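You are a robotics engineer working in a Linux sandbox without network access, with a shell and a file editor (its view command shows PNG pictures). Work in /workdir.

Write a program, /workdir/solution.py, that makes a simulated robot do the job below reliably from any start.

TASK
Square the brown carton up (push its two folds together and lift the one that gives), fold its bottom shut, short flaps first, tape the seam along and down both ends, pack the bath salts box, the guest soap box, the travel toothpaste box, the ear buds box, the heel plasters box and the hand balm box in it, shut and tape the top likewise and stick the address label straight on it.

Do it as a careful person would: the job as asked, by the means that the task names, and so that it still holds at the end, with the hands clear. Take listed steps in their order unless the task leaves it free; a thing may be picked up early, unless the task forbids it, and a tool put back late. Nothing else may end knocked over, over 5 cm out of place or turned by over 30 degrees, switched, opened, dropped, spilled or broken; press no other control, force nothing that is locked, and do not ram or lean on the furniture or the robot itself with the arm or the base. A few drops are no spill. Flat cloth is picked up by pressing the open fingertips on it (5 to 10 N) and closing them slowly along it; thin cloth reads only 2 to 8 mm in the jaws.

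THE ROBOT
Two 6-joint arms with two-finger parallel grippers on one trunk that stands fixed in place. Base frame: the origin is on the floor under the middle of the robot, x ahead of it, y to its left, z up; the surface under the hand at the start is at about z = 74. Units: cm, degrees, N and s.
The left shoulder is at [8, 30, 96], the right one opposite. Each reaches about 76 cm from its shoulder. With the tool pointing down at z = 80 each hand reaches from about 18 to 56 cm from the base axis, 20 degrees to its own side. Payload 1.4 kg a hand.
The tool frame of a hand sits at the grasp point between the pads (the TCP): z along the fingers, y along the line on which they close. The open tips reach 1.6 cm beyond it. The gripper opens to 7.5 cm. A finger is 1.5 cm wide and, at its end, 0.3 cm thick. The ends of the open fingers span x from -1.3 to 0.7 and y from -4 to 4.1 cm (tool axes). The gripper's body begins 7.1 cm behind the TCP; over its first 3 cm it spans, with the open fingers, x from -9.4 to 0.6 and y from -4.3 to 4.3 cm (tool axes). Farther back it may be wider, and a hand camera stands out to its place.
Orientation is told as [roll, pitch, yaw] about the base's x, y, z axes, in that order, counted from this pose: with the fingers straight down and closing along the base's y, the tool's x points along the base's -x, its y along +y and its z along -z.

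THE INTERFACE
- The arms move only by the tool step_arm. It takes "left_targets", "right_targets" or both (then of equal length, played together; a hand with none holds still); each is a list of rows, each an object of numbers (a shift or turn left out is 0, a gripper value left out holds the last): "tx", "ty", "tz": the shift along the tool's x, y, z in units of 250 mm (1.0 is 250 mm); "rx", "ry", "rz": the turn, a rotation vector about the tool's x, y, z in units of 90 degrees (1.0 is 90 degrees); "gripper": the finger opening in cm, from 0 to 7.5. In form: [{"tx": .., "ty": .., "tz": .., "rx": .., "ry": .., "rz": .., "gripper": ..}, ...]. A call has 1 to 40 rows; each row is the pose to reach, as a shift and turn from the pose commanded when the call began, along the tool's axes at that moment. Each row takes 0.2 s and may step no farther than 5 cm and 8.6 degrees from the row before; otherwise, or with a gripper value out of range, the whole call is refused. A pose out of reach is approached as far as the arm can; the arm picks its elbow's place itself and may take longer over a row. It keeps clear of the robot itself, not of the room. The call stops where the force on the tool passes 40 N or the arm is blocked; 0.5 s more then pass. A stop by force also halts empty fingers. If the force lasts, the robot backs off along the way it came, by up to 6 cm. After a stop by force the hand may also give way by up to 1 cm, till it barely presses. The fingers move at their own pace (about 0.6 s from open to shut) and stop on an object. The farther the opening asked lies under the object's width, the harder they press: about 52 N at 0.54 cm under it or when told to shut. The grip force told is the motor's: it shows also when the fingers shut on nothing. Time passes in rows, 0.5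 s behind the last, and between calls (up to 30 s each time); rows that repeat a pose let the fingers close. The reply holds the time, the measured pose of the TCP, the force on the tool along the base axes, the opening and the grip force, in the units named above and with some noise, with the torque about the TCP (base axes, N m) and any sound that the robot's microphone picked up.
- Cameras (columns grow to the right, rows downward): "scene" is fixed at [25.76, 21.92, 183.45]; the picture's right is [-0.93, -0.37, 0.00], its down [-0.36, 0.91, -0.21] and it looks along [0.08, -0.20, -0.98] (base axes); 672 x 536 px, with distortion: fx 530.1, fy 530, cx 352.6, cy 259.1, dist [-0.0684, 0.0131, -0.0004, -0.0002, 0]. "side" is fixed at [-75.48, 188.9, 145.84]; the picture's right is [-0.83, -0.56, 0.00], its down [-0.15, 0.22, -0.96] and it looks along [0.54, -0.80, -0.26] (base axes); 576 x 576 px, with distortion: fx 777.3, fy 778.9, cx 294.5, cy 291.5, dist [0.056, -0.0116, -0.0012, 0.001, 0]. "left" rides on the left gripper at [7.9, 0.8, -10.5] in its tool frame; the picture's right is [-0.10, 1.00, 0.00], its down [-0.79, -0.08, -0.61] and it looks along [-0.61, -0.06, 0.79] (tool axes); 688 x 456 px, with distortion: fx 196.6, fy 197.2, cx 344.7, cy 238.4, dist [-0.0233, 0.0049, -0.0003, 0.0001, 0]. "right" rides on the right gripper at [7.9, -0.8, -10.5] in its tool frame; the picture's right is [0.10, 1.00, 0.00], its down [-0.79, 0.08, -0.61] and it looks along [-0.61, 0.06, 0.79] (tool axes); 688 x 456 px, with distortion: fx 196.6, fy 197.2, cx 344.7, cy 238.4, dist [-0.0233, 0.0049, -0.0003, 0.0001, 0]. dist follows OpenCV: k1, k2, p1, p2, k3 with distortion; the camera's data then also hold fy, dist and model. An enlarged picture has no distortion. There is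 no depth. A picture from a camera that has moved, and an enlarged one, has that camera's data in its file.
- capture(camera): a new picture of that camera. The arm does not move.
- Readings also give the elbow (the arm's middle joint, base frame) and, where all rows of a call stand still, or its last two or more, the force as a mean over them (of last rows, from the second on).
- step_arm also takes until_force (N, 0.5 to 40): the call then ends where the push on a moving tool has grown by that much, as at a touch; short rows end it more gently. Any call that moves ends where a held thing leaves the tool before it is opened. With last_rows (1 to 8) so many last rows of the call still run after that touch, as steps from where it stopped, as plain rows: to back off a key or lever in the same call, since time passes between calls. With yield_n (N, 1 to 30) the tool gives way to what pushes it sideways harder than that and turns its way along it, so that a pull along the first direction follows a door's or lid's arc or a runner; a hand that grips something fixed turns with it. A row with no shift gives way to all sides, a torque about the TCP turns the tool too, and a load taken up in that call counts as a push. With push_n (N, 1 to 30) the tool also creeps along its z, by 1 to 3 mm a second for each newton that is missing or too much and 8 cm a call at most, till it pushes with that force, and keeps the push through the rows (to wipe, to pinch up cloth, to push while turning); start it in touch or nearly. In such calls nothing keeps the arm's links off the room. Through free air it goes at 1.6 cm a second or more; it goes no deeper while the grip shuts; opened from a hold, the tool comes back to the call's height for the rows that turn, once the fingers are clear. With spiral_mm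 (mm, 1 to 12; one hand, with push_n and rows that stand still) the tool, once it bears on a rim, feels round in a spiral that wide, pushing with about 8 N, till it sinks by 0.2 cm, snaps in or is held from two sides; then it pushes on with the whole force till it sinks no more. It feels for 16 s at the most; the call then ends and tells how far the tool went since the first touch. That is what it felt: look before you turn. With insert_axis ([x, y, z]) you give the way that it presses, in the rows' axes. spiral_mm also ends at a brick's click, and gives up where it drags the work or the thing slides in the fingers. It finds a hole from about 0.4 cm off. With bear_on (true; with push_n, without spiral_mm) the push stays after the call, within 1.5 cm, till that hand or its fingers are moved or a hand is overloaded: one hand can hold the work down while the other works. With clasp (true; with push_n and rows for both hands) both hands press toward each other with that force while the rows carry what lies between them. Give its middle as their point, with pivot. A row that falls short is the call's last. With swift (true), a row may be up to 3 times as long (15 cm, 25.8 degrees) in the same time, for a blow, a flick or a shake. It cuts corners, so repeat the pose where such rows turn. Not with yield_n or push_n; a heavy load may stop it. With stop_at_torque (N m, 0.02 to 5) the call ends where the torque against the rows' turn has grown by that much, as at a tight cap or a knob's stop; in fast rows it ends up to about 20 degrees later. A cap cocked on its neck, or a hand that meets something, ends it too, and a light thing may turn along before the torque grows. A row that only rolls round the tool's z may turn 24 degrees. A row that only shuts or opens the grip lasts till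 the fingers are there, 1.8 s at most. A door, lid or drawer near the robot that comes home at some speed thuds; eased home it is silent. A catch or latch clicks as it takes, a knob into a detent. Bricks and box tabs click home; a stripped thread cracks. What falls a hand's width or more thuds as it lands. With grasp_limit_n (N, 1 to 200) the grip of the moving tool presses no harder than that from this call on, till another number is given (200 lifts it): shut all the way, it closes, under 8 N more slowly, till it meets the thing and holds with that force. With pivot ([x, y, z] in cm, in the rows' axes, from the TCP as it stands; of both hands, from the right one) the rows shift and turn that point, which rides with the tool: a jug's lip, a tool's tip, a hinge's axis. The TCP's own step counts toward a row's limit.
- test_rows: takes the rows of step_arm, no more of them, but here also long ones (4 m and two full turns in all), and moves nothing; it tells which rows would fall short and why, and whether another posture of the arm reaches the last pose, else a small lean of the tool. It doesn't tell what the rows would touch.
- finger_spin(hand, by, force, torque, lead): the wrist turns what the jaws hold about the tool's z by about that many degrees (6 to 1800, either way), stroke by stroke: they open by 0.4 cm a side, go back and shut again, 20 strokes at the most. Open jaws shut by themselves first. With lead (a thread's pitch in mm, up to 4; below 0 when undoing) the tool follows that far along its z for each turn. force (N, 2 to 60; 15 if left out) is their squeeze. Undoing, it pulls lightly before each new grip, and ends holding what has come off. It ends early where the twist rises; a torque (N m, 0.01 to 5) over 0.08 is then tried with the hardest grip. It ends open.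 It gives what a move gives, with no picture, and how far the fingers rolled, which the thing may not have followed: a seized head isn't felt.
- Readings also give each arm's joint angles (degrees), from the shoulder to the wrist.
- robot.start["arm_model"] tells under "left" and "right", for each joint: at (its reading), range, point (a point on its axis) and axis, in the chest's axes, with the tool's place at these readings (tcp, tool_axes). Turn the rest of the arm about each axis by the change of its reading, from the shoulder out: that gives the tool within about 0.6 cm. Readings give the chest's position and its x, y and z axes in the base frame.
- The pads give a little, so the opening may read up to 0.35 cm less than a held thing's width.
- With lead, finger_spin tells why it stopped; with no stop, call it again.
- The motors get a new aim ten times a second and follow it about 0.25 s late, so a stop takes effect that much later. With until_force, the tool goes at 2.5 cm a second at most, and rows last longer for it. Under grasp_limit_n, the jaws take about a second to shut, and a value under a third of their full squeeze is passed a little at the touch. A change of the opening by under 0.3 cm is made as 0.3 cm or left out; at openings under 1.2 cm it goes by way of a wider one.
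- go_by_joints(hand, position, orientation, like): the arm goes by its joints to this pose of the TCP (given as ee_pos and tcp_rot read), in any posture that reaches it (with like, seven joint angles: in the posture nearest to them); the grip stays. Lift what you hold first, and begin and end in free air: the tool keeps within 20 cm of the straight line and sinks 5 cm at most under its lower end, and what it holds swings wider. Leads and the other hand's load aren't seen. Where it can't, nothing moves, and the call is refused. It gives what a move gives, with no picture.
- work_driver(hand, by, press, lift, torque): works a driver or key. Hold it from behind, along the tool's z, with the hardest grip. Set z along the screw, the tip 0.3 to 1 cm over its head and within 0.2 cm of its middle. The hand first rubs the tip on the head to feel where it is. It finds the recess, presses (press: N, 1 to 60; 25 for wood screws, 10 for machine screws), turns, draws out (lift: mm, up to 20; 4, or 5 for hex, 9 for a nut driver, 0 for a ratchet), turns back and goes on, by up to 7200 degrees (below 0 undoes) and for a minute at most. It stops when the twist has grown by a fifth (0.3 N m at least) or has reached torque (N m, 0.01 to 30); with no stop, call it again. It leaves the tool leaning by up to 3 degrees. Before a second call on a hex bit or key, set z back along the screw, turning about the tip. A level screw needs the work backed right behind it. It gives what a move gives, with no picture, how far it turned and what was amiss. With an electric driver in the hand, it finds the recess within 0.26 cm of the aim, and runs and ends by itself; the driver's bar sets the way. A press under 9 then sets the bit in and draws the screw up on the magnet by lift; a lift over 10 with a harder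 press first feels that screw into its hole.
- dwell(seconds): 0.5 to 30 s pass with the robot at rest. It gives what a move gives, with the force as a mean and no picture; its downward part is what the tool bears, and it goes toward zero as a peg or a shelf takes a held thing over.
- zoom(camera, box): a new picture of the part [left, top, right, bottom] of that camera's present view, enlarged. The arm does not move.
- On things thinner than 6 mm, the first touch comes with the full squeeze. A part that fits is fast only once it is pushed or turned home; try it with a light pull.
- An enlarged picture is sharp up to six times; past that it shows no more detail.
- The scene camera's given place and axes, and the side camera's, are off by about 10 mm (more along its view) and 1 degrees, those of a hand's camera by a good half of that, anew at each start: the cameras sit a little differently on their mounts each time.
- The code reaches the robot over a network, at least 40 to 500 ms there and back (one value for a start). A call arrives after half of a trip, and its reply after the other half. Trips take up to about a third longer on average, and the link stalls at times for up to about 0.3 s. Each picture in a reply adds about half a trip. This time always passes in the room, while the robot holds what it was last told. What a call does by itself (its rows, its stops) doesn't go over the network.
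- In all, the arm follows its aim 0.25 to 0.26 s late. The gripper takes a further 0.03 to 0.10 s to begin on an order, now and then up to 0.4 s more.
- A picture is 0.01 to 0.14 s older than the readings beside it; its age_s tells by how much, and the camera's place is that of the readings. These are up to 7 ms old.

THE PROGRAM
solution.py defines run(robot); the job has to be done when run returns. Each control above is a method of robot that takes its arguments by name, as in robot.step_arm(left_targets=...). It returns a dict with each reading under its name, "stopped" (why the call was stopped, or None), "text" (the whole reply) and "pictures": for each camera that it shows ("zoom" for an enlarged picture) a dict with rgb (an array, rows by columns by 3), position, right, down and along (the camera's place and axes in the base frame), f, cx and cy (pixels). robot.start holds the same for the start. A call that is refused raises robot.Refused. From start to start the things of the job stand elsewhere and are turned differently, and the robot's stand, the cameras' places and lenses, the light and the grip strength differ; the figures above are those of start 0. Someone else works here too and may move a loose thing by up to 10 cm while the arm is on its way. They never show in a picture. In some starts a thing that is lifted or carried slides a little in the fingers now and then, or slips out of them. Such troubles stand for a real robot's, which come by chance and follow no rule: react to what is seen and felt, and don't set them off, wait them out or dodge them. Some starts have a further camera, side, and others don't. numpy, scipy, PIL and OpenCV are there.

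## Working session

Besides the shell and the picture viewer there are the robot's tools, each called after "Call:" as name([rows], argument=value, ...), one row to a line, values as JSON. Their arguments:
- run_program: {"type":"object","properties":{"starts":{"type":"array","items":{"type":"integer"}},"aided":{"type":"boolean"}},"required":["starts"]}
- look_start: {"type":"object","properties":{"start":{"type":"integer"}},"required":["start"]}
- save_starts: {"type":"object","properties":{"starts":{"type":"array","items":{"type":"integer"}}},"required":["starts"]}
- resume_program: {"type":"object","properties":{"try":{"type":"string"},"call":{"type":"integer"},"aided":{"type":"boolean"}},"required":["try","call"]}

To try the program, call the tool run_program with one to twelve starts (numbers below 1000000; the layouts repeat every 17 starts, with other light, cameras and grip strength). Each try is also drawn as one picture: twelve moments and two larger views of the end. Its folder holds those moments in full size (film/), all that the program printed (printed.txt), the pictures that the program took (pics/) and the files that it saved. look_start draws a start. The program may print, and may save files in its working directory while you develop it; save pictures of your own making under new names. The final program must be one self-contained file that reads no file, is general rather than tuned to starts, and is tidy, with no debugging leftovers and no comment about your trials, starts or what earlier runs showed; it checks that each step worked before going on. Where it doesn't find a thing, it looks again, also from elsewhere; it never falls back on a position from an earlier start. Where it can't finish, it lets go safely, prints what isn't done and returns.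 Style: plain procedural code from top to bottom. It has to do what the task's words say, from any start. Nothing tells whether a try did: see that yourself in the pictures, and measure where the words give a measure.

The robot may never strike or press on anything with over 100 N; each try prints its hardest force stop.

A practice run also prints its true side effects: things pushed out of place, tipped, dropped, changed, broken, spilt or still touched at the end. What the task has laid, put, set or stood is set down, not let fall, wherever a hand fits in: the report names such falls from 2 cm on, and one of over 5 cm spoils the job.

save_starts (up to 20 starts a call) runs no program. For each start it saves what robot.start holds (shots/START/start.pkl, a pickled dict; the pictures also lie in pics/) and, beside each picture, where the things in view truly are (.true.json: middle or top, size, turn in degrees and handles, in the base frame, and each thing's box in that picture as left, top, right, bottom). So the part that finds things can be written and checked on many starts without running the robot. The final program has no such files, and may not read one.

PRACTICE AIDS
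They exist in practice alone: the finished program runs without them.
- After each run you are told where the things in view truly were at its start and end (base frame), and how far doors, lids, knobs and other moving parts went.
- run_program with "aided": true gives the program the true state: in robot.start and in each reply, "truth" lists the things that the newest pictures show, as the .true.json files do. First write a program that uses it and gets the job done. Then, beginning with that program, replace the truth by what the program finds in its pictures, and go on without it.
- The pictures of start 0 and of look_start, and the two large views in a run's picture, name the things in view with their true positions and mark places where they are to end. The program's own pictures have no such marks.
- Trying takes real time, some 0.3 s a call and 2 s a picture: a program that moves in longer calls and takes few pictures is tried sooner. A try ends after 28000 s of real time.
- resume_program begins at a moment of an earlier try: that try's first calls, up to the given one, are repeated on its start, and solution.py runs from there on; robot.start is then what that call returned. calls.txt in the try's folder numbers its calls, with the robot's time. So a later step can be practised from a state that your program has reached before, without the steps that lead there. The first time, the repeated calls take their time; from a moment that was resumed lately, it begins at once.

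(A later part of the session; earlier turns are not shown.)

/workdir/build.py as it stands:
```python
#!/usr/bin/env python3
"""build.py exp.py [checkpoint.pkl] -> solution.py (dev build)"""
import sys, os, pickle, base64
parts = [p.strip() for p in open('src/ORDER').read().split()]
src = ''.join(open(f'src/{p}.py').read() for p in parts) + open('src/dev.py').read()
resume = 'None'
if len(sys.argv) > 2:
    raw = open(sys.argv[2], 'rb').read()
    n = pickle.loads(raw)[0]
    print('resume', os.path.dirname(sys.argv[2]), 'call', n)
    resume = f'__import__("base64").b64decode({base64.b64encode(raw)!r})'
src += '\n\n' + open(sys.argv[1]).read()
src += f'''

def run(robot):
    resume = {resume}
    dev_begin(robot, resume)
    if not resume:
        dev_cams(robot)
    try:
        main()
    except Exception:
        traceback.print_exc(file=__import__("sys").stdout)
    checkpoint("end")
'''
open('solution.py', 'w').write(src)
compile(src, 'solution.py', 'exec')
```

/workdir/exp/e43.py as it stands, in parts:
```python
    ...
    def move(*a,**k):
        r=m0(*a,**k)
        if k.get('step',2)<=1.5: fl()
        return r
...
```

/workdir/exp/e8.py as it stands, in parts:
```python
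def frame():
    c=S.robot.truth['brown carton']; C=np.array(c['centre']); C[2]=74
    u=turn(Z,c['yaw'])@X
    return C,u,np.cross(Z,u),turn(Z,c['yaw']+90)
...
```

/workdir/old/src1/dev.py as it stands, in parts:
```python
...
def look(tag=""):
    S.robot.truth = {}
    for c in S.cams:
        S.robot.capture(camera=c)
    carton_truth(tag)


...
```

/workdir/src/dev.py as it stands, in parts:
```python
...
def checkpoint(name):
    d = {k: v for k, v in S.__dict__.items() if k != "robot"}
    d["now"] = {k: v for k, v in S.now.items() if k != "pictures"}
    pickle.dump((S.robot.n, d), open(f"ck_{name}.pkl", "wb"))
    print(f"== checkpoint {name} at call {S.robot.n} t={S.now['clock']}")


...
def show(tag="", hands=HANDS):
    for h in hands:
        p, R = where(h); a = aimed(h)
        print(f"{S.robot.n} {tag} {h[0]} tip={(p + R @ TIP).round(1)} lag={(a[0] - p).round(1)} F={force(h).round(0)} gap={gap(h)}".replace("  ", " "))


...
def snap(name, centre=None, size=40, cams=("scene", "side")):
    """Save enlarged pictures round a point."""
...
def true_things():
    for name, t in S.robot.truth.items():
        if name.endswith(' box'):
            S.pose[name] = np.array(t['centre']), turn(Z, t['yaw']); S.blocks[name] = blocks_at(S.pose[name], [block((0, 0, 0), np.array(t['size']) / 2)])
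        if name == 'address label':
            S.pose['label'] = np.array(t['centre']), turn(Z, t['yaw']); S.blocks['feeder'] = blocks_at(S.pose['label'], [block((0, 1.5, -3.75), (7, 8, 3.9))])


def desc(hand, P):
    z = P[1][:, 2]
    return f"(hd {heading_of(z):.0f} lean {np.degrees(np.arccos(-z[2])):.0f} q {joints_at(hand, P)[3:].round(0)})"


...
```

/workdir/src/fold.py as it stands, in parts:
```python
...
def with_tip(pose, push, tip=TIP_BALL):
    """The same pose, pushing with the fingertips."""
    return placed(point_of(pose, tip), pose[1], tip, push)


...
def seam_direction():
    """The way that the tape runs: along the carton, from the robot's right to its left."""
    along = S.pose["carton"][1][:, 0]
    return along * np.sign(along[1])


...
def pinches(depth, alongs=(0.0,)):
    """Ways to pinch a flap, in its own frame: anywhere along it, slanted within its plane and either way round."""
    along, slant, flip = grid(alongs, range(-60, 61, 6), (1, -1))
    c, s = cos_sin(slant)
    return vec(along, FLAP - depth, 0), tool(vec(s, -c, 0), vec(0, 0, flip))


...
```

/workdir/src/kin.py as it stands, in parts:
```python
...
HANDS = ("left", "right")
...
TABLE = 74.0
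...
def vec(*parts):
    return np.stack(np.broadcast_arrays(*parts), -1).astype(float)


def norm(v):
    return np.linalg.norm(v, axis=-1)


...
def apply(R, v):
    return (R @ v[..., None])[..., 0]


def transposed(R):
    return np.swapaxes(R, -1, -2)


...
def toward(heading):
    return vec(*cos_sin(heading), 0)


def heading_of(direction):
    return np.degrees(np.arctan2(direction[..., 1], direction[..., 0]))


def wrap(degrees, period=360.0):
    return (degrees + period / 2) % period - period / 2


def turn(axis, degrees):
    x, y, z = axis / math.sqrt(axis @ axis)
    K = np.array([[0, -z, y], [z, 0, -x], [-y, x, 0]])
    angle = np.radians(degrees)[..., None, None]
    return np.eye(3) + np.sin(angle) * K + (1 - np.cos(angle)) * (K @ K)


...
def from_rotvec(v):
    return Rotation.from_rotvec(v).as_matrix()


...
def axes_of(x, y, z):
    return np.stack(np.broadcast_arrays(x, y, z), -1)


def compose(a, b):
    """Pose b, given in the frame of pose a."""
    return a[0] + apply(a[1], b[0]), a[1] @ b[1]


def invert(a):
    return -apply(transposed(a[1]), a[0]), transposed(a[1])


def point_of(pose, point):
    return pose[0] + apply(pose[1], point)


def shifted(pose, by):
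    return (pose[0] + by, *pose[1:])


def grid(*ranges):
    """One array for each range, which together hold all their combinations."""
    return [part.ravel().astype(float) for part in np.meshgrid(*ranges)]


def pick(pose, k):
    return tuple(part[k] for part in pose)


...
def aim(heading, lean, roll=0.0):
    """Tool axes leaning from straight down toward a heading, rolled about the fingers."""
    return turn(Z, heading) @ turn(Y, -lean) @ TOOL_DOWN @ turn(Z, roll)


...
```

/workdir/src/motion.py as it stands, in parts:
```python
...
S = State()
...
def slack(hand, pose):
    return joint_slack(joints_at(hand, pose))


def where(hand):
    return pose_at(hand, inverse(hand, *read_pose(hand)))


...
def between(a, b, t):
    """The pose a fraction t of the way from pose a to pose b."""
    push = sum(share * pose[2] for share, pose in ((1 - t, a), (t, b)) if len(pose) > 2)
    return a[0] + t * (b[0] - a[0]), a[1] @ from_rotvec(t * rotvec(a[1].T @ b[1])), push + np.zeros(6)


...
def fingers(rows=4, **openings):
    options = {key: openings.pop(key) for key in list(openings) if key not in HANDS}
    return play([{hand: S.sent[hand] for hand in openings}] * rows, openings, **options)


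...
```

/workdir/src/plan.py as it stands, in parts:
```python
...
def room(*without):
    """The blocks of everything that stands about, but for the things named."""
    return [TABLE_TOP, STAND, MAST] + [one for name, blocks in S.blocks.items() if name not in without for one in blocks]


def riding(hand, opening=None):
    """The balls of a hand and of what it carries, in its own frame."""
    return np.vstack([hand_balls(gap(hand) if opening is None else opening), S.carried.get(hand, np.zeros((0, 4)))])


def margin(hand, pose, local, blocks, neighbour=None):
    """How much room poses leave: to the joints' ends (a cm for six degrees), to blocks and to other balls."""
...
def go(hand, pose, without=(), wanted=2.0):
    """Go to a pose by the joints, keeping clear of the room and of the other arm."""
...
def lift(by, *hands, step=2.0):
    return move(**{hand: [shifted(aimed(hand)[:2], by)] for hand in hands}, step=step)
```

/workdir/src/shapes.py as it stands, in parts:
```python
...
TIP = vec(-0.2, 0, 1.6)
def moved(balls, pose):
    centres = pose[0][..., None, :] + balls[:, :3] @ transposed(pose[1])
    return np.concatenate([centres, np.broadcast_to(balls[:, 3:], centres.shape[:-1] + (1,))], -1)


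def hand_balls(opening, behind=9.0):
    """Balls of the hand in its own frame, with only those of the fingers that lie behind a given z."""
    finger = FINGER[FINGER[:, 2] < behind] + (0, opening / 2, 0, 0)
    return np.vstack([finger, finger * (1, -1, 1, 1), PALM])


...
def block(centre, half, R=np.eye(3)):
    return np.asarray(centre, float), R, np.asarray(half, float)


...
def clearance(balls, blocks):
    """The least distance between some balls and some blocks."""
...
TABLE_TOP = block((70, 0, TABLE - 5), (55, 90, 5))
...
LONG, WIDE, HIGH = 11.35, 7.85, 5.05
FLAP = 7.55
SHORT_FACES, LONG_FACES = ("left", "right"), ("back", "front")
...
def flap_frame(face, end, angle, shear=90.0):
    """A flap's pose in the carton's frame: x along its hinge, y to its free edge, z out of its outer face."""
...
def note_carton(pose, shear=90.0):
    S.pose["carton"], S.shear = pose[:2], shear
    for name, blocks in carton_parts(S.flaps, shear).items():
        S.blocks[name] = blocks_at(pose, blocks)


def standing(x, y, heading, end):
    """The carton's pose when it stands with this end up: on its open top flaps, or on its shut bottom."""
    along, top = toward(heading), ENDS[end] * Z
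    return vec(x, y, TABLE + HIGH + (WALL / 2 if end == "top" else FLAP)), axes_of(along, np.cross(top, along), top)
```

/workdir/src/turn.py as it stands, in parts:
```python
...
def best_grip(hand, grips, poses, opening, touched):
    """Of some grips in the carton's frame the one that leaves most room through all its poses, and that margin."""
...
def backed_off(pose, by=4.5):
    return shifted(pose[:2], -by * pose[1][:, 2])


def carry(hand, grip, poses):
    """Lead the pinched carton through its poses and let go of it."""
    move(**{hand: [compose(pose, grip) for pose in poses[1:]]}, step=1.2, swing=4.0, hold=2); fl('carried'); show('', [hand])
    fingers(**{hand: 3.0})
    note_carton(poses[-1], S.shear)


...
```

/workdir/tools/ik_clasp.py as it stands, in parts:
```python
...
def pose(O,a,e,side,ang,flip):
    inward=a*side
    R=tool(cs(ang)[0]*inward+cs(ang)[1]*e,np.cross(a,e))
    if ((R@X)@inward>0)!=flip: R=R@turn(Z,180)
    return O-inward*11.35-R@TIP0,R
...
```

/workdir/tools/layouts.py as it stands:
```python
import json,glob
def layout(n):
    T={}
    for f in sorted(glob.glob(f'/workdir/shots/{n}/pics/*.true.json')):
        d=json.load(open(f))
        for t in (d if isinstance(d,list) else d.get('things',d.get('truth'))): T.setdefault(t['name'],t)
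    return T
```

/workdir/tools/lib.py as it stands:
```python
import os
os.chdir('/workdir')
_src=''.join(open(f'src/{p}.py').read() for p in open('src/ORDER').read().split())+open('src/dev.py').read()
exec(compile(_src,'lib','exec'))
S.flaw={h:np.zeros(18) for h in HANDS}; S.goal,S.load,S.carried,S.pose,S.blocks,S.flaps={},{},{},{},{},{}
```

View /workdir/tmp/a.png

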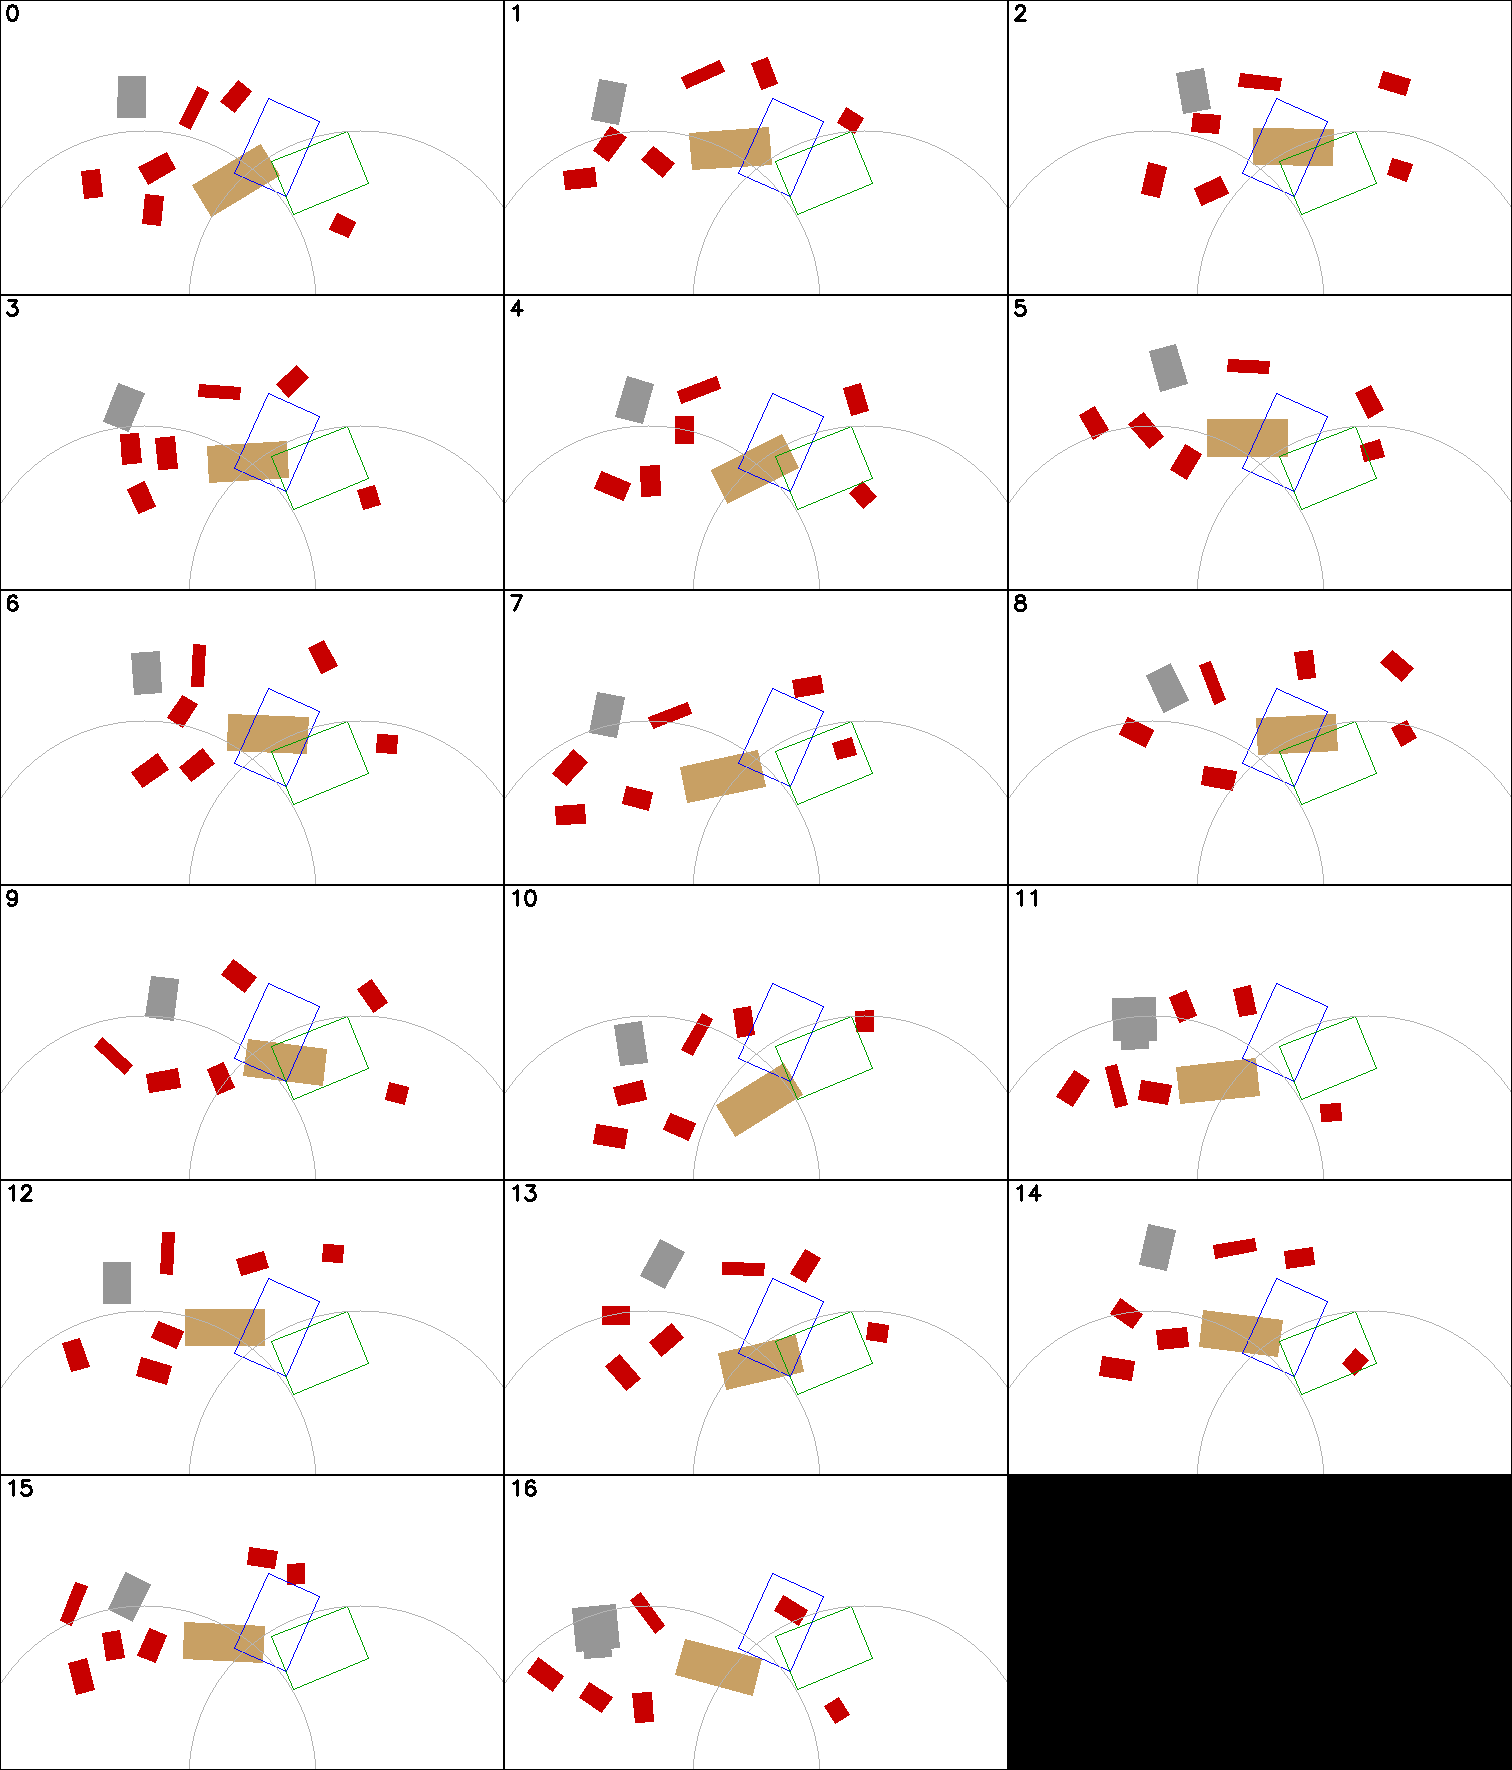

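```bash
cd /workdir && cat > src/pack.py <<'EOF'


# ---------------------------------------------------------------- moving and packing the boxes

# Each box's size, and its slot in the order of packing: x, y, the height of what lies under it, and its turn.
# Tall boxes stay near the middle, clear of the short flaps as these swing in.
BOXES = {"heel plasters box": ((7.5, 5.0, 2.4), (6.9, 2.9, 0.0, 0)),
         "travel toothpaste box": ((11.5, 3.4, 2.8), (4.9, -3.7, 0.0, 0)),
         "guest soap box": ((8.2, 5.2, 3.0), (-6.5, -2.9, 0.0, 0)),
         "ear buds box": ((7.8, 4.8, 3.8), (-1.4, 2.9, 0.0, 0)),
         "hand balm box": ((5.6, 4.8, 4.0), (0.8, -4.5, 2.8, 0)),
         "bath salts box": ((8.8, 5.2, 4.0), (0.0, 2.7, 3.8, 90))}
FLOOR, RELEASE_HEIGHT, BOX_SQUEEZE = -4.5, 1.2, 14


def box_size(name):
    return np.array(BOXES[name][0])


def box_block(name, pose):
    return block(pose[0], box_size(name) / 2, pose[1])


def note_box(name, pose):
    S.pose[name], S.blocks[name] = pose, [box_block(name, pose)]


def box_balls(name):
    """Balls along a box's edges, in its own frame."""
    half = box_size(name) / 2 - 0.3
    steps = vec(*grid(np.linspace(-1, 1, 7), (-1, 0, 1), (-1, 1)))
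    return np.array([(*(step * half), 0.3) for step in steps if (abs(step) == 1).sum() > 1])


def box_grips(name):
    """Ways to hold a box from above, in its own frame: anywhere along it, leaning, and across either side that fits."""
    length, width, height = box_size(name)
    place, lean, yaw = grid(np.linspace(-1, 1, 5), range(-66, 67, 6), range(0, 360, 180 if length > 6 else 90))
    R = aim(yaw, lean)
    tip = toward(yaw) * (place * (np.where(yaw % 180, width, length) / 2 - 1.5))[:, None] + (height / 2 - 1.4) * Z
    return tip - R @ TIP, R


def grip_width(name, grip):
    return abs(grip[1][..., 1]) @ box_size(name)


def swayed(pose, grips, yaws, tilts):
    """The box's poses when it is turned a little about the grip, as the jaws will set it straight, and what that costs."""
    yaw, tilt = grid(yaws, tilts)
    across = axes_of(np.cross(grips[1][:, :, 1], Z), grips[1][:, :, 1], Z)[:, None]
    R = across @ turn(Z, yaw) @ turn(X, tilt) @ transposed(across)
    pivot = point_of(grips, TIP)[:, None] * (1, 1, 0)
    return compose(pose, (pivot - apply(R, pivot), R)), abs(yaw) / 45 + abs(tilt) / 25


def best_of_each(poses, scores):
    chosen = np.arange(len(scores)), scores.argmax(1)
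    return pick(poses, chosen), scores[chosen]


def table_options(hand, name, pose, grips, yaws=(0,), tilts=(0,)):
    """For each grip the hand's best pose at a box on the table, and its score."""
    boxes, cost = swayed(pose, grips, yaws, tilts)
    poses = compose(boxes, (grips[0][:, None], grips[1][:, None]))
    local = hand_balls(7.0)
    margins = np.minimum.reduce([margin(hand, poses, local, room(name)[1:]), slack(hand, shifted(poses, 4 * Z)) / 6 + 0.5])
    fine = margins > -1
    balls = moved(local, pick(poses, fine))
    margins[fine] = np.minimum.reduce([margins[fine], 0.8 + clearance(balls, [TABLE_TOP]), 1.0 + 2 * clearance(balls, [box_block(name, pose)])])
    return best_of_each(poses, np.minimum(margins, 1.5) - cost)


def deck():
    """The open carton's frame for packing: at its floor, x to the robot's right."""
    along = -seam_direction()
    return S.pose["carton"][0] + FLOOR * Z, axes_of(along, np.cross(Z, along), Z)


def slot_pose(name, above=0.0):
    x, y, z, yaw = BOXES[name][1]
    return compose(deck(), (vec(x, y, z + above + box_size(name)[2] / 2), turn(Z, yaw)))


def slot_options(name, grips):
    """For each grip the right hand's best pose to let go of a box in its slot, and its score."""
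    boxes, cost = swayed(slot_pose(name, RELEASE_HEIGHT), grips, (0,), range(-20, 21, 4))
    poses = compose(boxes, (grips[0][:, None], grips[1][:, None]))
    margins = np.minimum(margin("right", poses, hand_balls(grip_width(name, grips).max() + 0.7), room(name)),
                         slack("right", shifted(poses, 5 * Z)) / 6 + 0.5)
    return best_of_each(poses, np.minimum(margins, 1.5) - 0.2 * cost - 0.03 * norm(grips[0][:, None, :2]))


def way_out(pose, local, blocks, height):
    """Poses that take the right hand up out of the carton, each where it has most room."""
    rng, path = np.random.default_rng(0), [pose[:2]]
    shifts, spins = rng.normal(0, 0.45, (300, 3)) * (1, 1, 0), rng.normal(0, 0.055, (300, 3))
    while path[-1][0][2] < height:
        options = path[-1][0] + 1.2 * Z + shifts, from_rotvec(spins) @ path[-1][1]
        margins = margin("right", options, local, blocks)
        path.append(pick(options, np.argmax(np.minimum(margins, 2.5) - 0.1 * norm(shifts) - norm(spins))))
    return path


def take_box(hand, name, pose, grip):
    fingers(**{hand: 7.0})
    go(hand, shifted(pose, 4 * Z))
    move(**{hand: [pose]}, step=1.0, hold=1); show('at', [hand])
    fingers(7, **{hand: 0}, grasp_limit_n=BOX_SQUEEZE)
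    del S.blocks[name]
    S.carried[hand] = moved(box_balls(name), invert(grip))
    move(**{hand: [shifted(pose, 4 * Z)]}, step=1.0, hold=1); show('up', [hand]); print(S.now[hand + '_grip_force'])


def let_go(hand, name, pose, opening):
    fingers(**{hand: opening}, grasp_limit_n=200)
    del S.carried[hand]
    note_box(name, pose)


def plan_shift(name, targets):
    """The hand, grip, poses and target with which a box is best taken to one of some places on the table, and the score."""
    grips, plans = box_grips(name), []
    for hand in HANDS:
        takes, scores = table_options(hand, name, S.pose[name], grips, (0, -15, 15, -30, 30, -45, 45), (0, -10, 10, -20, 20))
        best = np.argsort(-scores)[:40]
        for target, worth in targets if scores.max() > -1.5 else ():
            sets, also = table_options(hand, name, target, pick(grips, best))
            total = scores[best] + np.minimum(also, worth) + 3 * np.minimum(also, 0.5)
            k = total.argmax()
            plans.append((total[k], hand, pick(grips, best[k]), pick(takes, best[k]), pick(sets, k), target, scores[best[k]], also[k], worth))
    return max(plans, key=lambda plan: plan[0])


def shift_box(name, targets):
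    _, hand, grip, taking, setting, target, *info = plan_shift(name, targets)
    print('shift', name, hand, np.round(info, 1), desc(hand, taking), desc(hand, setting), target[0])
    take_box(hand, name, taking, grip)
    go(hand, shifted(setting, 3 * Z))
    move(**{hand: [with_tip(setting, -1.5 * Z)]}, step=0.8, hold=1)
    let_go(hand, name, target, 7.0)
    lift(4 * Z, hand)
    return hand


def lying(name, x, y, yaw):
    return vec(x, y, TABLE + box_size(name)[2] / 2), turn(Z, yaw)


def plan_packing(name, pose, grips, releases, scores):
    """The grip and the poses with which the right hand best takes a box from a pose to its slot, and what that loses."""
    plans = []
    for half_turn in (0, 180):
        takes, also = table_options("right", name, (pose[0], pose[1] @ turn(Z, half_turn)), grips)
        total = 3 * (scores - scores.max()) + np.minimum(also - 1.0, 0) + 1.0
        k = total.argmax()
        plans.append((total[k], pick(grips, k), pick(takes, k), pick(releases, k)))
    return max(plans, key=lambda plan: plan[0])


def slot_choices(name):
    grips = box_grips(name)
    releases, scores = slot_options(name, grips)
    best = np.argsort(-scores)[:30]
    return pick(grips, best), pick(releases, best), scores[best]


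def staging_places(name, choices):
    places = [lying(name, *place) for place in zip(*grid((40, 44, 48), (3, 7, 11), range(0, 180, 20)))]
    places = [place for place in places if clearance(moved(box_balls(name), place), room(name)[1:]) > 1.5]
    return [(place, plan_packing(name, place, *choices)[0]) for place in places]


def pack_box(name):
    choices = slot_choices(name)
    if plan_packing(name, S.pose[name], *choices)[0] < 0.5:
        if shift_box(name, staging_places(name, choices)) == "left":
            go("left", (vec(35, 35, 100), aim(0, 20)))
        look(name)
    score, grip, taking, release = plan_packing(name, S.pose[name], *choices)
    print('pack', name, score.round(1), choices[2][0].round(1), grip[0], desc('right', taking), desc('right', release))
    take_box("right", name, taking, grip)
    rim = S.pose["carton"][0][2] + HIGH + FLAP
    way_in = way_out(release, riding("right"), room(), rim + 8)[::-1]
    go("right", way_in[0])
    move(right=way_in[1:], step=1.0, swing=4.0, hold=1); show('in', ['right']); snap(name[:3], S.pose['carton'][0], 35)
    opening = grip_width(name, grip) + 0.7
    let_go("right", name, slot_pose(name), opening)
    move(right=way_out(release, hand_balls(opening), room(name), rim + 3)[1:], step=1.5)
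EOF
echo "kin motion shapes plan fold tape turn pack" > src/ORDER
cat > tmp/p5.py <<'EOF'
exec(open('tools/lib.py').read()); exec(open('tools/layouts.py').read())
import sys
S.flaps={(f,'bottom'):90 for f in SHORT_FACES+LONG_FACES}
class R: pass
S.robot=R()
for n in map(int,sys.argv[1:]):
    S.robot.truth=layout(n); S.blocks={}; true_things(); note_carton(standing(43,-15,-65,'top'))
    for name in BOXES:
        t=time.time(); ch=slot_choices(name); d=plan_packing(name,S.pose[name],*ch)[0]; txt=''
        if d<0.5:
            p=plan_shift(name,staging_places(name,ch)); note_box(name,p[5]); txt=f"{p[1]} {np.round(p[6:],1)} {p[5][0][:2]}"
        sc,grip,tk,rel=plan_packing(name,S.pose[name],*ch); del S.blocks[name]
        loc=np.vstack([hand_balls(grip_width(name,grip)),moved(box_balls(name),invert(grip))])
        w=way_out(rel,loc,room(),S.pose['carton'][0][2]+20.6); m=[float(margin('right',p,loc,room())) for p in w]
        note_box(name,slot_pose(name))
        print(n,name[:6],f"slot {ch[2][0]:.1f} direct {d:.1f}",txt,f"final {sc:.1f}",np.round(m[:12:2],1),f"min {min(m[3:]):.1f} {time.time()-t:.1f}s")
EOF
python3 tmp/p5.py 5
```

```text
5 heel p slot 0.6 direct -6.4 left [1.5 1.  1. ] [40.  3.] final 1.0 [0.3 0.7 0.8 1.1 2.4 2.6] min 0.7 0.6s
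5 travel slot 0.7 direct -6.4 left [-0.3  1.   1. ] [40.  7.] final 1.0 [0.3 1.3 1.3 1.5 1.8 2.5] min 1.3 0.6s
5 guest  slot 0.6 direct -6.4 left [1.5 1.5 1. ] [40.  3.] final 1.0 [0.4 0.9 1.  1.7 2.5 2.5] min 0.9 0.9s
5 ear bu slot 0.7 direct -2.5 right [1.5 1.5 1. ] [40.  7.] final 1.0 [0.6 1.3 2.3 2.4 2.6 2.5] min 1.9 0.7s
5 hand b slot 1.5 direct -1.2 right [1.5 1.5 0.8] [40.  7.] final 0.8 [0.6 2.4 2.5 2.5 2.6 3. ] min 2.5 1.1s
5 bath s slot 1.3 direct -6.4 left [1.5 1.5 1. ] [40.  7.] final 1.0 [0.4 0.7 2.5 2.6 2.7 2.8] min 1.7 0.7s
```

```bash
cd /workdir && python3 - <<'EOF'
s=open('src/turn.py').read()
s+='''

def slide_carton(target):
    """Pinch a long top flap and slide the carton to a pose."""
    poses = [between(S.pose["carton"], target, t)[:2] for t in np.linspace(0, 1, 5)]
    plans = [(hand, *best_grip(hand, compose(flap_frame(face, "top", 0, S.shear), pinches(1.5, (-3, 0, 3))), poses, 4.0, [(face, "top")]))
             for hand in HANDS for face in LONG_FACES]
    hand, grip, least = max(plans, key=lambda plan: plan[2])
    pinch = compose(poses[0], grip)
    print("slide", hand, least, grip[0], desc(hand, pinch), desc(hand, compose(poses[-1], grip)))
    fingers(**{hand: 4.0})
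    go(hand, backed_off(pinch, 4.5))
    move(**{hand: [pinch]}, step=1.0)
    fingers(5, **{hand: 0})
    carry(hand, grip, poses)
    move(**{hand: [backed_off(compose(poses[-1], grip))]})
'''
open('src/turn.py','w').write(s)
s=open('src/dev.py').read()
s+='''

def look(name=None):
    """dev: true poses from a scene picture"""
    S.robot.truth = {}
    S.robot.capture(camera='scene')
    for n, t in S.robot.truth.items():
        if n == name: note_box(n, (np.array(t['centre']), turn(Z, t['yaw']))); print('  look', n[:6], t['centre'], t['yaw'], t.get('tilt'))


def upright_carton():
    t = S.robot.truth.get('brown carton'); i = S.robot.truth.get('brown carton inside')
    if t:
        hd = t['yaw']; old = heading_of(S.pose['carton'][1][:, 0]); print('  carton', t['centre'], t['yaw'], t.get('tilt'), i and i['top'], 'model', S.pose['carton'][0], old.round())


def contents():
    D = invert(deck())
    for n in BOXES:
        t = S.robot.truth.get(n)
        if t and norm(point_of(D, np.array(t['centre']))) < 14: print('   in', n[:6], point_of(D, np.array(t['centre'])).round(1), wrap(t['yaw'] - heading_of(deck()[1][:, 0]), 180).round(), t.get('tilt'))
'''
open('src/dev.py','w').write(s)
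EOF
cat > exp/e44.py <<'EOF'
def main():
    S.flaps={(f,'bottom'):90 for f in SHORT_FACES+LONG_FACES}
    note_carton(standing(47.8,-6.5,-28,'top'),87.4)
    look(); true_things(); upright_carton()
    slide_carton(standing(43,-15,-65,'top'))
    go('left',(vec(35,35,100),aim(0,20))); go('right',(vec(30,-45,100),aim(0,20)))
    look(); upright_carton()
    checkpoint('spot')
EOF
python3 build.py exp/e44.py runs/061_start5/ck_upright.pkl
```

```text
resume runs/061_start5 call 261
```

Call:
resume_program(try="runs/061_start5", call=261, aided=true)

```text
start 5: the program ran to its end; ended at 566 s after 11 calls; force stops 0; side effects: none; picture: runs/064_start5/film.png
truly, at the start (base frame, cm): brown carton middle [50.3, 3.5, 74.2], turned -90.0 degrees; bath salts box middle [52.3, 31.6, 76.0], turned -140.0 degrees; brown carton inside top [45.8, 3.5, 81.8], turned -90.0 degrees; guest soap box middle [43.6, 20.6, 75.5], turned 149.0 degrees; travel toothpaste box middle [70.2, 3.2, 75.4], turned -93.0 degrees; ear buds box middle [60.4, -30.4, 75.9], turned 28.0 degrees; heel plasters box middle [54.5, 46.1, 75.2], turned -149.0 degrees; hand balm box middle [46.7, -31.2, 76.0], turned -75.0 degrees; address label middle [69.8, 25.5, 81.5], turned -74.0 degrees; brown carton back bottom flap middle [41.3, -11.5, 75.1], turned to 0.0 degrees (shut 90.0, open 0.0); brown carton right bottom flap middle [41.7, -15.0, 74.4], turned to -0.0 degrees (shut 90.0, open 0.0); brown carton back wall middle [50.2, -11.5, 75.1], turned to 178.0 degrees (shut 90.0, open 0.0); brown carton front bottom flap middle [41.4, 3.5, 74.2], turned to 0.0 degrees (shut 90.0, open 0.0); brown carton left bottom flap middle [41.8, 7.0, 74.8], turned to 0.0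 degrees (shut 90.0, open 0.0); brown carton left wall middle [50.3, 7.0, 74.8], turned to 2.0 degrees (shut 90.0, open 0.0); brown carton back top flap middle [59.1, -11.5, 75.1], turned to 0.0 degrees (shut 90.0, open 0.0)
truly, at the end (base frame, cm): brown carton middle [50.3, -11.5, 79.2], turned -65.0 degrees; bath salts box middle [52.3, 31.6, 76.0], turned -140.0 degrees; brown carton inside top [43.4, -14.7, 74.8], turned -65.0 degrees; guest soap box middle [43.6, 21.0, 75.5], turned 151.0 degrees; travel toothpaste box middle [70.2, 3.2, 75.4], turned -93.0 degrees; ear buds box middle [60.4, -30.4, 75.9], turned 28.0 degrees; heel plasters box middle [54.5, 46.1, 75.2], turned -149.0 degrees; hand balm box middle [46.7, -31.2, 76.0], turned -75.0 degrees; address label middle [69.8, 25.5, 81.5], turned -74.0 degrees; red tape gun middle [45.7, -49.8, 76.9], turned 62.0 degrees; brown carton right top flap middle [48.3, -25.2, 87.7], turned to -0.1 degrees (shut 90.0, open 0.0); brown carton back top flap middle [36.7, -18.6, 88.1], turned to 0.6 degrees (shut 90.0, open 0.0); brown carton right wall middle [48.3, -25.2, 79.2], turned to 87.4 degrees (shut 90.0, open 0.0); brown carton back wall middle [36.7, -18.6, 79.2], turned to 92.6 degrees (shut 90.0, open 0.0); brown carton right bottom flap middle [46.5, -21.8, 74.6], turned to 90.0 degrees (shut 90.0, open 0.0); brown carton back bottom flap middle [40.2, -17.0, 74.2], turned to 90.3 degrees (shut 90.0, open 0.0)
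truly, parts that move: brown carton back bottom flap turns from 90 (shut) to 0 (open) degrees: 0 at the start, 0 to 90.3 on the way, 90.3 at the end; brown carton right bottom flap turns from 90 (shut) to 0 (open) degrees: -0 at the start, -0 to 90 on the way, 90 at the end; brown carton back wall turns from 90 (shut) to 0 (open) degrees: 178 at the start, 92.6 to 178 on the way, 92.6 at the end; brown carton front bottom flap turns from 90 (shut) to 0 (open) degrees: 0 at the start, 0 to 90.3 on the way, 90.2 at the end; brown carton left bottom flap turns from 90 (shut) to 0 (open) degrees: 0 at the start, 0 to 91.3 on the way, 91.2 at the end; brown carton left wall turns from 90 (shut) to 0 (open) degrees: 2 at the start, 2 to 87.4 on the way, 87.4 at the end; brown carton back top flap turns from 90 (shut) to 0 (open) degrees: 0 at the start, 0 to 0.6 on the way, 0.6 at the end; brown carton front top flap turns from 90 (shut) to 0 (open) degrees: 1.2 at the start, 0.8 to 1.4 on the way, 1.4 at the end
  carton [51.3, 0.3, 79.2] -28.0 90 [47.8, -6.5, 74.8] model [47.8  -6.5  79.22] -28.0
slide left 7.398212740928597 [-3.35  7.67 11.1 ] (hd -28 lean 48 q [ 5. -3. -4.]) (hd -65 lean 48 q [18. 22. 19.])
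267 carried fbf=90 ftf=1 lbf=91 ltf=2 lw=87 [50.3, -11.5, 79.3] -65.0 90
267 l tip=[49.3 -9.8 89.2] lag=[-0.2 -0.2 0.2] F=[-6. 5. -0.] gap=0.26
  carton [50.3, -11.5, 79.2] -65.0 90 [43.4, -14.7, 74.8] model [ 43.   -15.    79.22] -65.0
== checkpoint spot at call 272 t=565.9
== checkpoint end at call 272 t=565.9
```

```bash
cd /workdir && cat > exp/e45.py <<'EOF'
def main():
    note_carton(standing(43.4,-14.7,-65,'top'),90)
    for name in BOXES:
        pack_box(name)
        look(); contents(); upright_carton()
        t=S.robot.truth.get('brown carton')
        if t: note_carton(standing(*(np.array(t['centre'])-7.675*toward(t['yaw']+90))[:2]+0*vec(1,1),t['yaw'],'top'),90)
        checkpoint(name[:3])
    go('right',(vec(30,-45,100),aim(0,20)))
    look(); contents(); snap('z',S.pose['carton'][0],35)
EOF
sed -i "s/+0\*vec(1,1)/+vec(0.14,-0.3)/" exp/e45.py; python3 build.py exp/e45.py runs/064_start5/ck_spot.pkl
```

```text
resume runs/064_start5 call 272
```

Call:
resume_program(try="runs/064_start5", call=272, aided=true)

```text
start 5: the program ran to its end; ended at 676 s after 37 calls; force stops 0; side effects: none; picture: runs/065_start5/film.png
truly, at the start (base frame, cm): brown carton middle [50.3, 3.5, 74.2], turned -90.0 degrees; bath salts box middle [52.3, 31.6, 76.0], turned -140.0 degrees; brown carton inside top [45.8, 3.5, 81.8], turned -90.0 degrees; guest soap box middle [43.6, 20.6, 75.5], turned 149.0 degrees; travel toothpaste box middle [70.2, 3.2, 75.4], turned -93.0 degrees; ear buds box middle [60.4, -30.4, 75.9], turned 28.0 degrees; heel plasters box middle [54.5, 46.1, 75.2], turned -149.0 degrees; hand balm box middle [46.7, -31.2, 76.0], turned -75.0 degrees; address label middle [69.8, 25.5, 81.5], turned -74.0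 degrees; brown carton back bottom flap middle [41.3, -11.5, 75.1], turned to 0.0 degrees (shut 90.0, open 0.0); brown carton right bottom flap middle [41.7, -15.0, 74.4], turned to -0.0 degrees (shut 90.0, open 0.0); brown carton back wall middle [50.2, -11.5, 75.1], turned to 178.0 degrees (shut 90.0, open 0.0); brown carton front bottom flap middle [41.4, 3.5, 74.2], turned to 0.0 degrees (shut 90.0, open 0.0); brown carton left bottom flap middle [41.8, 7.0, 74.8], turned to 0.0 degrees (shut 90.0, open 0.0); brown carton left wall middle [50.3, 7.0, 74.8], turned to 2.0 degrees (shut 90.0, open 0.0); brown carton back top flap middle [59.1, -11.5, 75.1], turned to 0.0 degrees (shut 90.0, open 0.0)
truly, at the end (base frame, cm): brown carton middle [49.6, -12.7, 79.2], turned -57.0 degrees; bath salts box middle [52.3, 31.6, 76.0], turned -140.0 degrees; brown carton inside top [43.1, -16.8, 74.8], turned -57.0 degrees; guest soap box middle [43.6, 21.0, 75.5], turned 151.0 degrees; travel toothpaste box middle [71.9, 1.3, 75.4], turned -96.0 degrees; ear buds box middle [60.4, -30.4, 75.9], turned 28.0 degrees; heel plasters box middle [49.2, -21.0, 75.9], turned -59.0 degrees; hand balm box middle [47.6, -32.0, 76.0], turned -69.0 degrees; address label middle [69.8, 25.5, 81.5], turned -74.0 degrees; brown carton right top flap middle [49.4, -26.5, 87.7], turned to -0.1 degrees (shut 90.0, open 0.0); brown carton front top flap middle [49.5, -12.7, 88.1], turned to 1.4 degrees (shut 90.0, open 0.0); brown carton back top flap middle [37.1, -21.5, 88.1], turned to 0.6 degrees (shut 90.0, open 0.0); brown carton left top flap middle [37.4, -7.9, 87.7], turned to 3.8 degrees (shut 90.0, open 0.0); brown carton right wall middle [49.3, -26.5, 79.2], turned to 87.4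 degrees (shut 90.0, open 0.0); brown carton back wall middle [37.0, -21.5, 79.2], turned to 92.6 degrees (shut 90.0, open 0.0); brown carton right bottom flap middle [47.2, -23.4, 74.6], turned to 89.9 degrees (shut 90.0, open 0.0)
truly, parts that move: brown carton back bottom flap turns from 90 (shut) to 0 (open) degrees: 0 at the start, 0 to 90.3 on the way, 90.3 at the end; brown carton right bottom flap turns from 90 (shut) to 0 (open) degrees: -0 at the start, -0 to 90 on the way, 89.9 at the end; brown carton back wall turns from 90 (shut) to 0 (open) degrees: 178 at the start, 92.6 to 178 on the way, 92.6 at the end; brown carton front bottom flap turns from 90 (shut) to 0 (open) degrees: 0 at the start, 0 to 90.3 on the way, 90.2 at the end; brown carton left bottom flap turns from 90 (shut) to 0 (open) degrees: 0 at the start, 0 to 91.3 on the way, 91.2 at the end; brown carton left wall turns from 90 (shut) to 0 (open) degrees: 2 at the start, 2 to 87.4 on the way, 87.4 at the end; brown carton back top flap turns from 90 (shut) to 0 (open) degrees: 0 at the start, 0 to 0.6 on the way, 0.6 at the end; brown carton front top flap turns from 90 (shut) to 0 (open) degrees: 1.2 at the start, 0.8 to 1.4 on the way, 1.4 at the end
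shift heel plasters box left [1.5 1.5 1. ] (hd 31 lean 6 q [ 57.   0. -12.]) (hd -140 lean 6 q [ 45.   8. 107.]) [40.   7.  75.2]
275 at l tip=[52.7 45.1 74.7] lag=[-0.1 -0.2 0.3] F=[1. 0. 1.] gap=6.95
277 up l tip=[52.3 45. 77.9] lag=[ 0.3 -0.1 1.1] F=[ 1. -0. -2.] gap=4.9
12.4
  look heel p [39.4, 6.9, 75.2] 39.0 0
pack heel plasters box 1.0 0.6 [-1.1   0.    0.98] (hd 39 lean 36 q [-0.  5.  8.]) (hd -44 lean 39 q [19. 34. 87.])
287 at r tip=[39.4 6.9 75.1] lag=[ 0.  0. -0.1] F=[0. 0. 3.] gap=7.04
289 up r tip=[39.3 6.6 78.5] lag=[0.1 0.3 0.5] F=[-2. -1. -3.] gap=4.9
10.9
291 in r tip=[ 48.9 -19.7 76.9] lag=[ 0.1 -0.  0. ] F=[-4. -4. 2.] gap=4.9
   in heel p [6.8 2.8 1.2] -2.0 0
  carton [50.3, -11.5, 79.2] -65.0 90 [43.4, -14.7, 74.8] model [ 43.4  -14.7   79.22] -65.0
== checkpoint hee at call 296 t=636.5
shift travel toothpaste box left [-0.3  1.2  1. ] (hd -48 lean 54 q [13. 29. 22.]) (hd 40 lean 54 q [  46.  -51. -102.]) [40.   7.  75.4]
299 at l tip=[70.3 7.4 75.2] lag=[0.1 0. 0.2] F=[-9. 2. 2.] gap=6.99
301 up l tip=[70.3 7.3 78.6] lag=[0.1 0.2 0.8] F=[-1. 0. -1.] gap=0.0
31.8
  look travel [71.9, 1.3, 75.4] -96.0 0
pack travel toothpaste box -6.6 0.7 [2.93 0.   0.92] (hd 84 lean 48 q [ 53. -42. -53.]) (hd -82 lean 51 q [65. 48. 88.])
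Traceback (most recent call last):
  File "solution.py", line 1519, in run
    main()
    ~~~~^^
  File "solution.py", line 1504, in main
    pack_box(name)
    ~~~~~~~~^^^^^^
  File "solution.py", line 1292, in pack_box
    take_box("right", name, taking, grip)
    ~~~~~~~~^^^^^^^^^^^^^^^^^^^^^^^^^^^^^
  File "solution.py", line 1217, in take_box
    go(hand, shifted(pose, 4 * Z))
    ~~^^^^^^^^^^^^^^^^^^^^^^^^^^^^
  File "solution.py", line 586, in go
    raise Trouble("a place is out of reach")
<run_path>.Trouble: a place is out of reach
== checkpoint end at call 309 t=676.3
```

View /workdir/runs/065_start5/film.png

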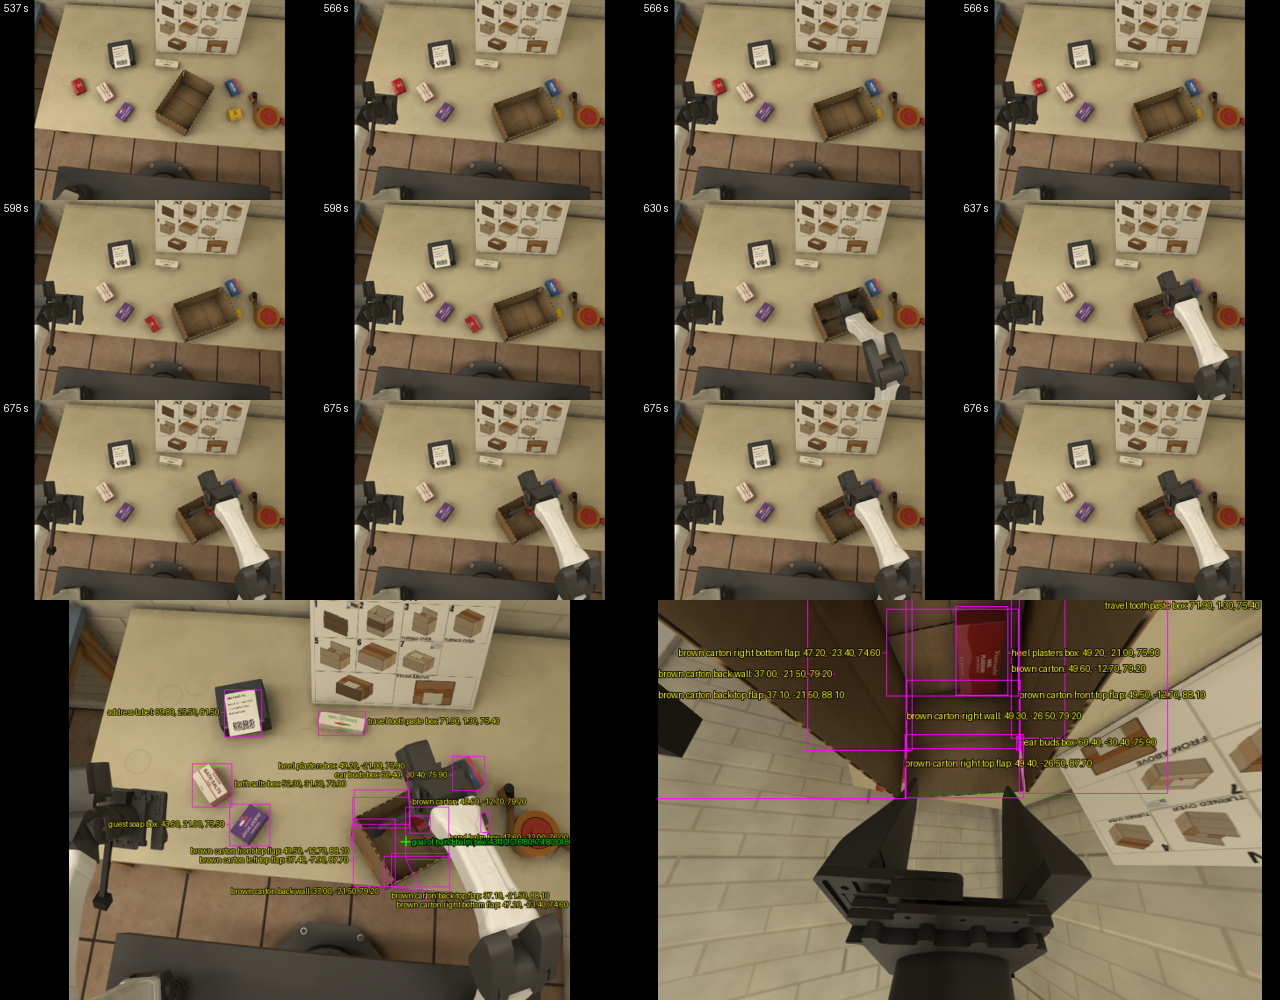

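```bash
cd /workdir && python3 - <<'EOF'
s=open('src/pack.py').read()
old=s[s.index("    balls = moved(local, pick(poses, fine))"):s.index("def deck")]
new='''    balls = moved(local, pick(poses, fine))
    margins[fine] = np.minimum.reduce([margins[fine], 0.8 + clearance(balls, [TABLE_TOP]), 1.0 + 2 * clearance(balls, [box_block(name, pose)])])
    # Where the jaws meet the box askew, both have to land well short of its ends.
    seen = compose(invert(pose), poses)
    skew = np.minimum(abs(seen[1][..., :2, 1]).min(-1), 0.7)
    lengthwise = abs(np.cross(grips[1][:, :, 1], Z))
    to_end = (lengthwise * (box_size(name) / 2 - abs(point_of(grips, TIP)))).sum(-1)[:, None]
    short = 1.4 + grip_width(name, grips)[:, None] / 2 * skew / np.sqrt(1 - skew ** 2) - to_end
    return best_of_each(poses, np.minimum(margins, 1.5) - cost - 4 * np.maximum(short, 0))


'''
s=s.replace(old,new).replace("(0, -15, 15, -30, 30, -45, 45), (0, -10, 10, -20, 20))","(0, -12, 12, -24, 24, -36, 36), (0, -10, 10, -20, 20, -30, 30))").replace("np.linspace(-1, 1, 5), range(-66, 67, 6)","np.linspace(-1, 1, 7), range(-72, 73, 6)")
open('src/pack.py','w').write(s)
EOF
cat > tmp/p6.py <<'EOF'
exec(open('tools/lib.py').read()); exec(open('tools/layouts.py').read())
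class R: pass
S.robot=R()
for n in range(17):
    S.robot.truth=layout(n); S.blocks={}; true_things(); out=[]
    for name in BOXES:
        g=box_grips(name); best=[]
        for hand in HANDS:
            P,sc=table_options(hand,name,S.pose[name],g,(0,-12,12,-24,24,-36,36),(0,-10,10,-20,20,-30,30)); k=sc.argmax()
            seen=S.pose[name][1].T@P[1][k][:,1]
            best.append((sc[k],hand[0],np.degrees(np.arcsin(abs(seen[:2]).min())),np.degrees(np.arcsin(abs(seen[2]))),slack(hand,pick(P,k)),point_of(pick(g,k),TIP)[0]))
        b=max(best)
        if b[0]<1.2: out.append(f"{name[:6]}{S.pose[name][0][:2].round()} {b[1]} {b[0]:.1f} yaw{b[2]:.0f} tilt{b[3]:.0f} slack{b[4]:.0f} at{b[5]:.1f};")
    if out: print(n,*out)
EOF
python3 tmp/p6.py; grep -n "" runs/065_start5/calls.txt | sed -n 298,310p | cut -c1-150
```

```text
2 heel p[56. 15.] r -0.5 yaw0 tilt10 slack33 at2.2; travel[67.  0.] r 0.7 yaw36 tilt0 slack22 at2.8; ear bu[ 67. -37.] r 0.8 yaw12 tilt10 slack13 at-1.6;
3 travel[63.  9.] l 1.0 yaw24 tilt0 slack19 at0.0;
4 travel[64. 16.] l 1.0 yaw0 tilt10 slack20 at2.8;
5 travel[70.  3.] r -0.1 yaw35 tilt10 slack10 at2.8;
7 ear bu[ 63. -14.] r 0.8 yaw12 tilt10 slack15 at1.6;
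13 travel[65.  4.] r 0.7 yaw36 tilt0 slack20 at2.8;
14 travel[71.  7.] l 0.5 yaw36 tilt0 slack8 at-2.8; ear bu[ 68. -11.] r 0.4 yaw11 tilt20 slack13 at0.8;
15 ear bu[67. -3.] r 0.8 yaw12 tilt10 slack20 at1.6;
298:298 643.0 s step_arm
299:299 644.8 s step_arm
300:300 650.7 s step_arm
301:301 652.5 s step_arm
302:302 661.7 s step_arm
303:303 663.3 s step_arm
304:304 665.0 s step_arm
305:305 667.0 s step_arm
306:306 668.2 s step_arm
307:307 674.6 s step_arm
308:308 674.7 s capture
309:309 676.3 s step_arm
```

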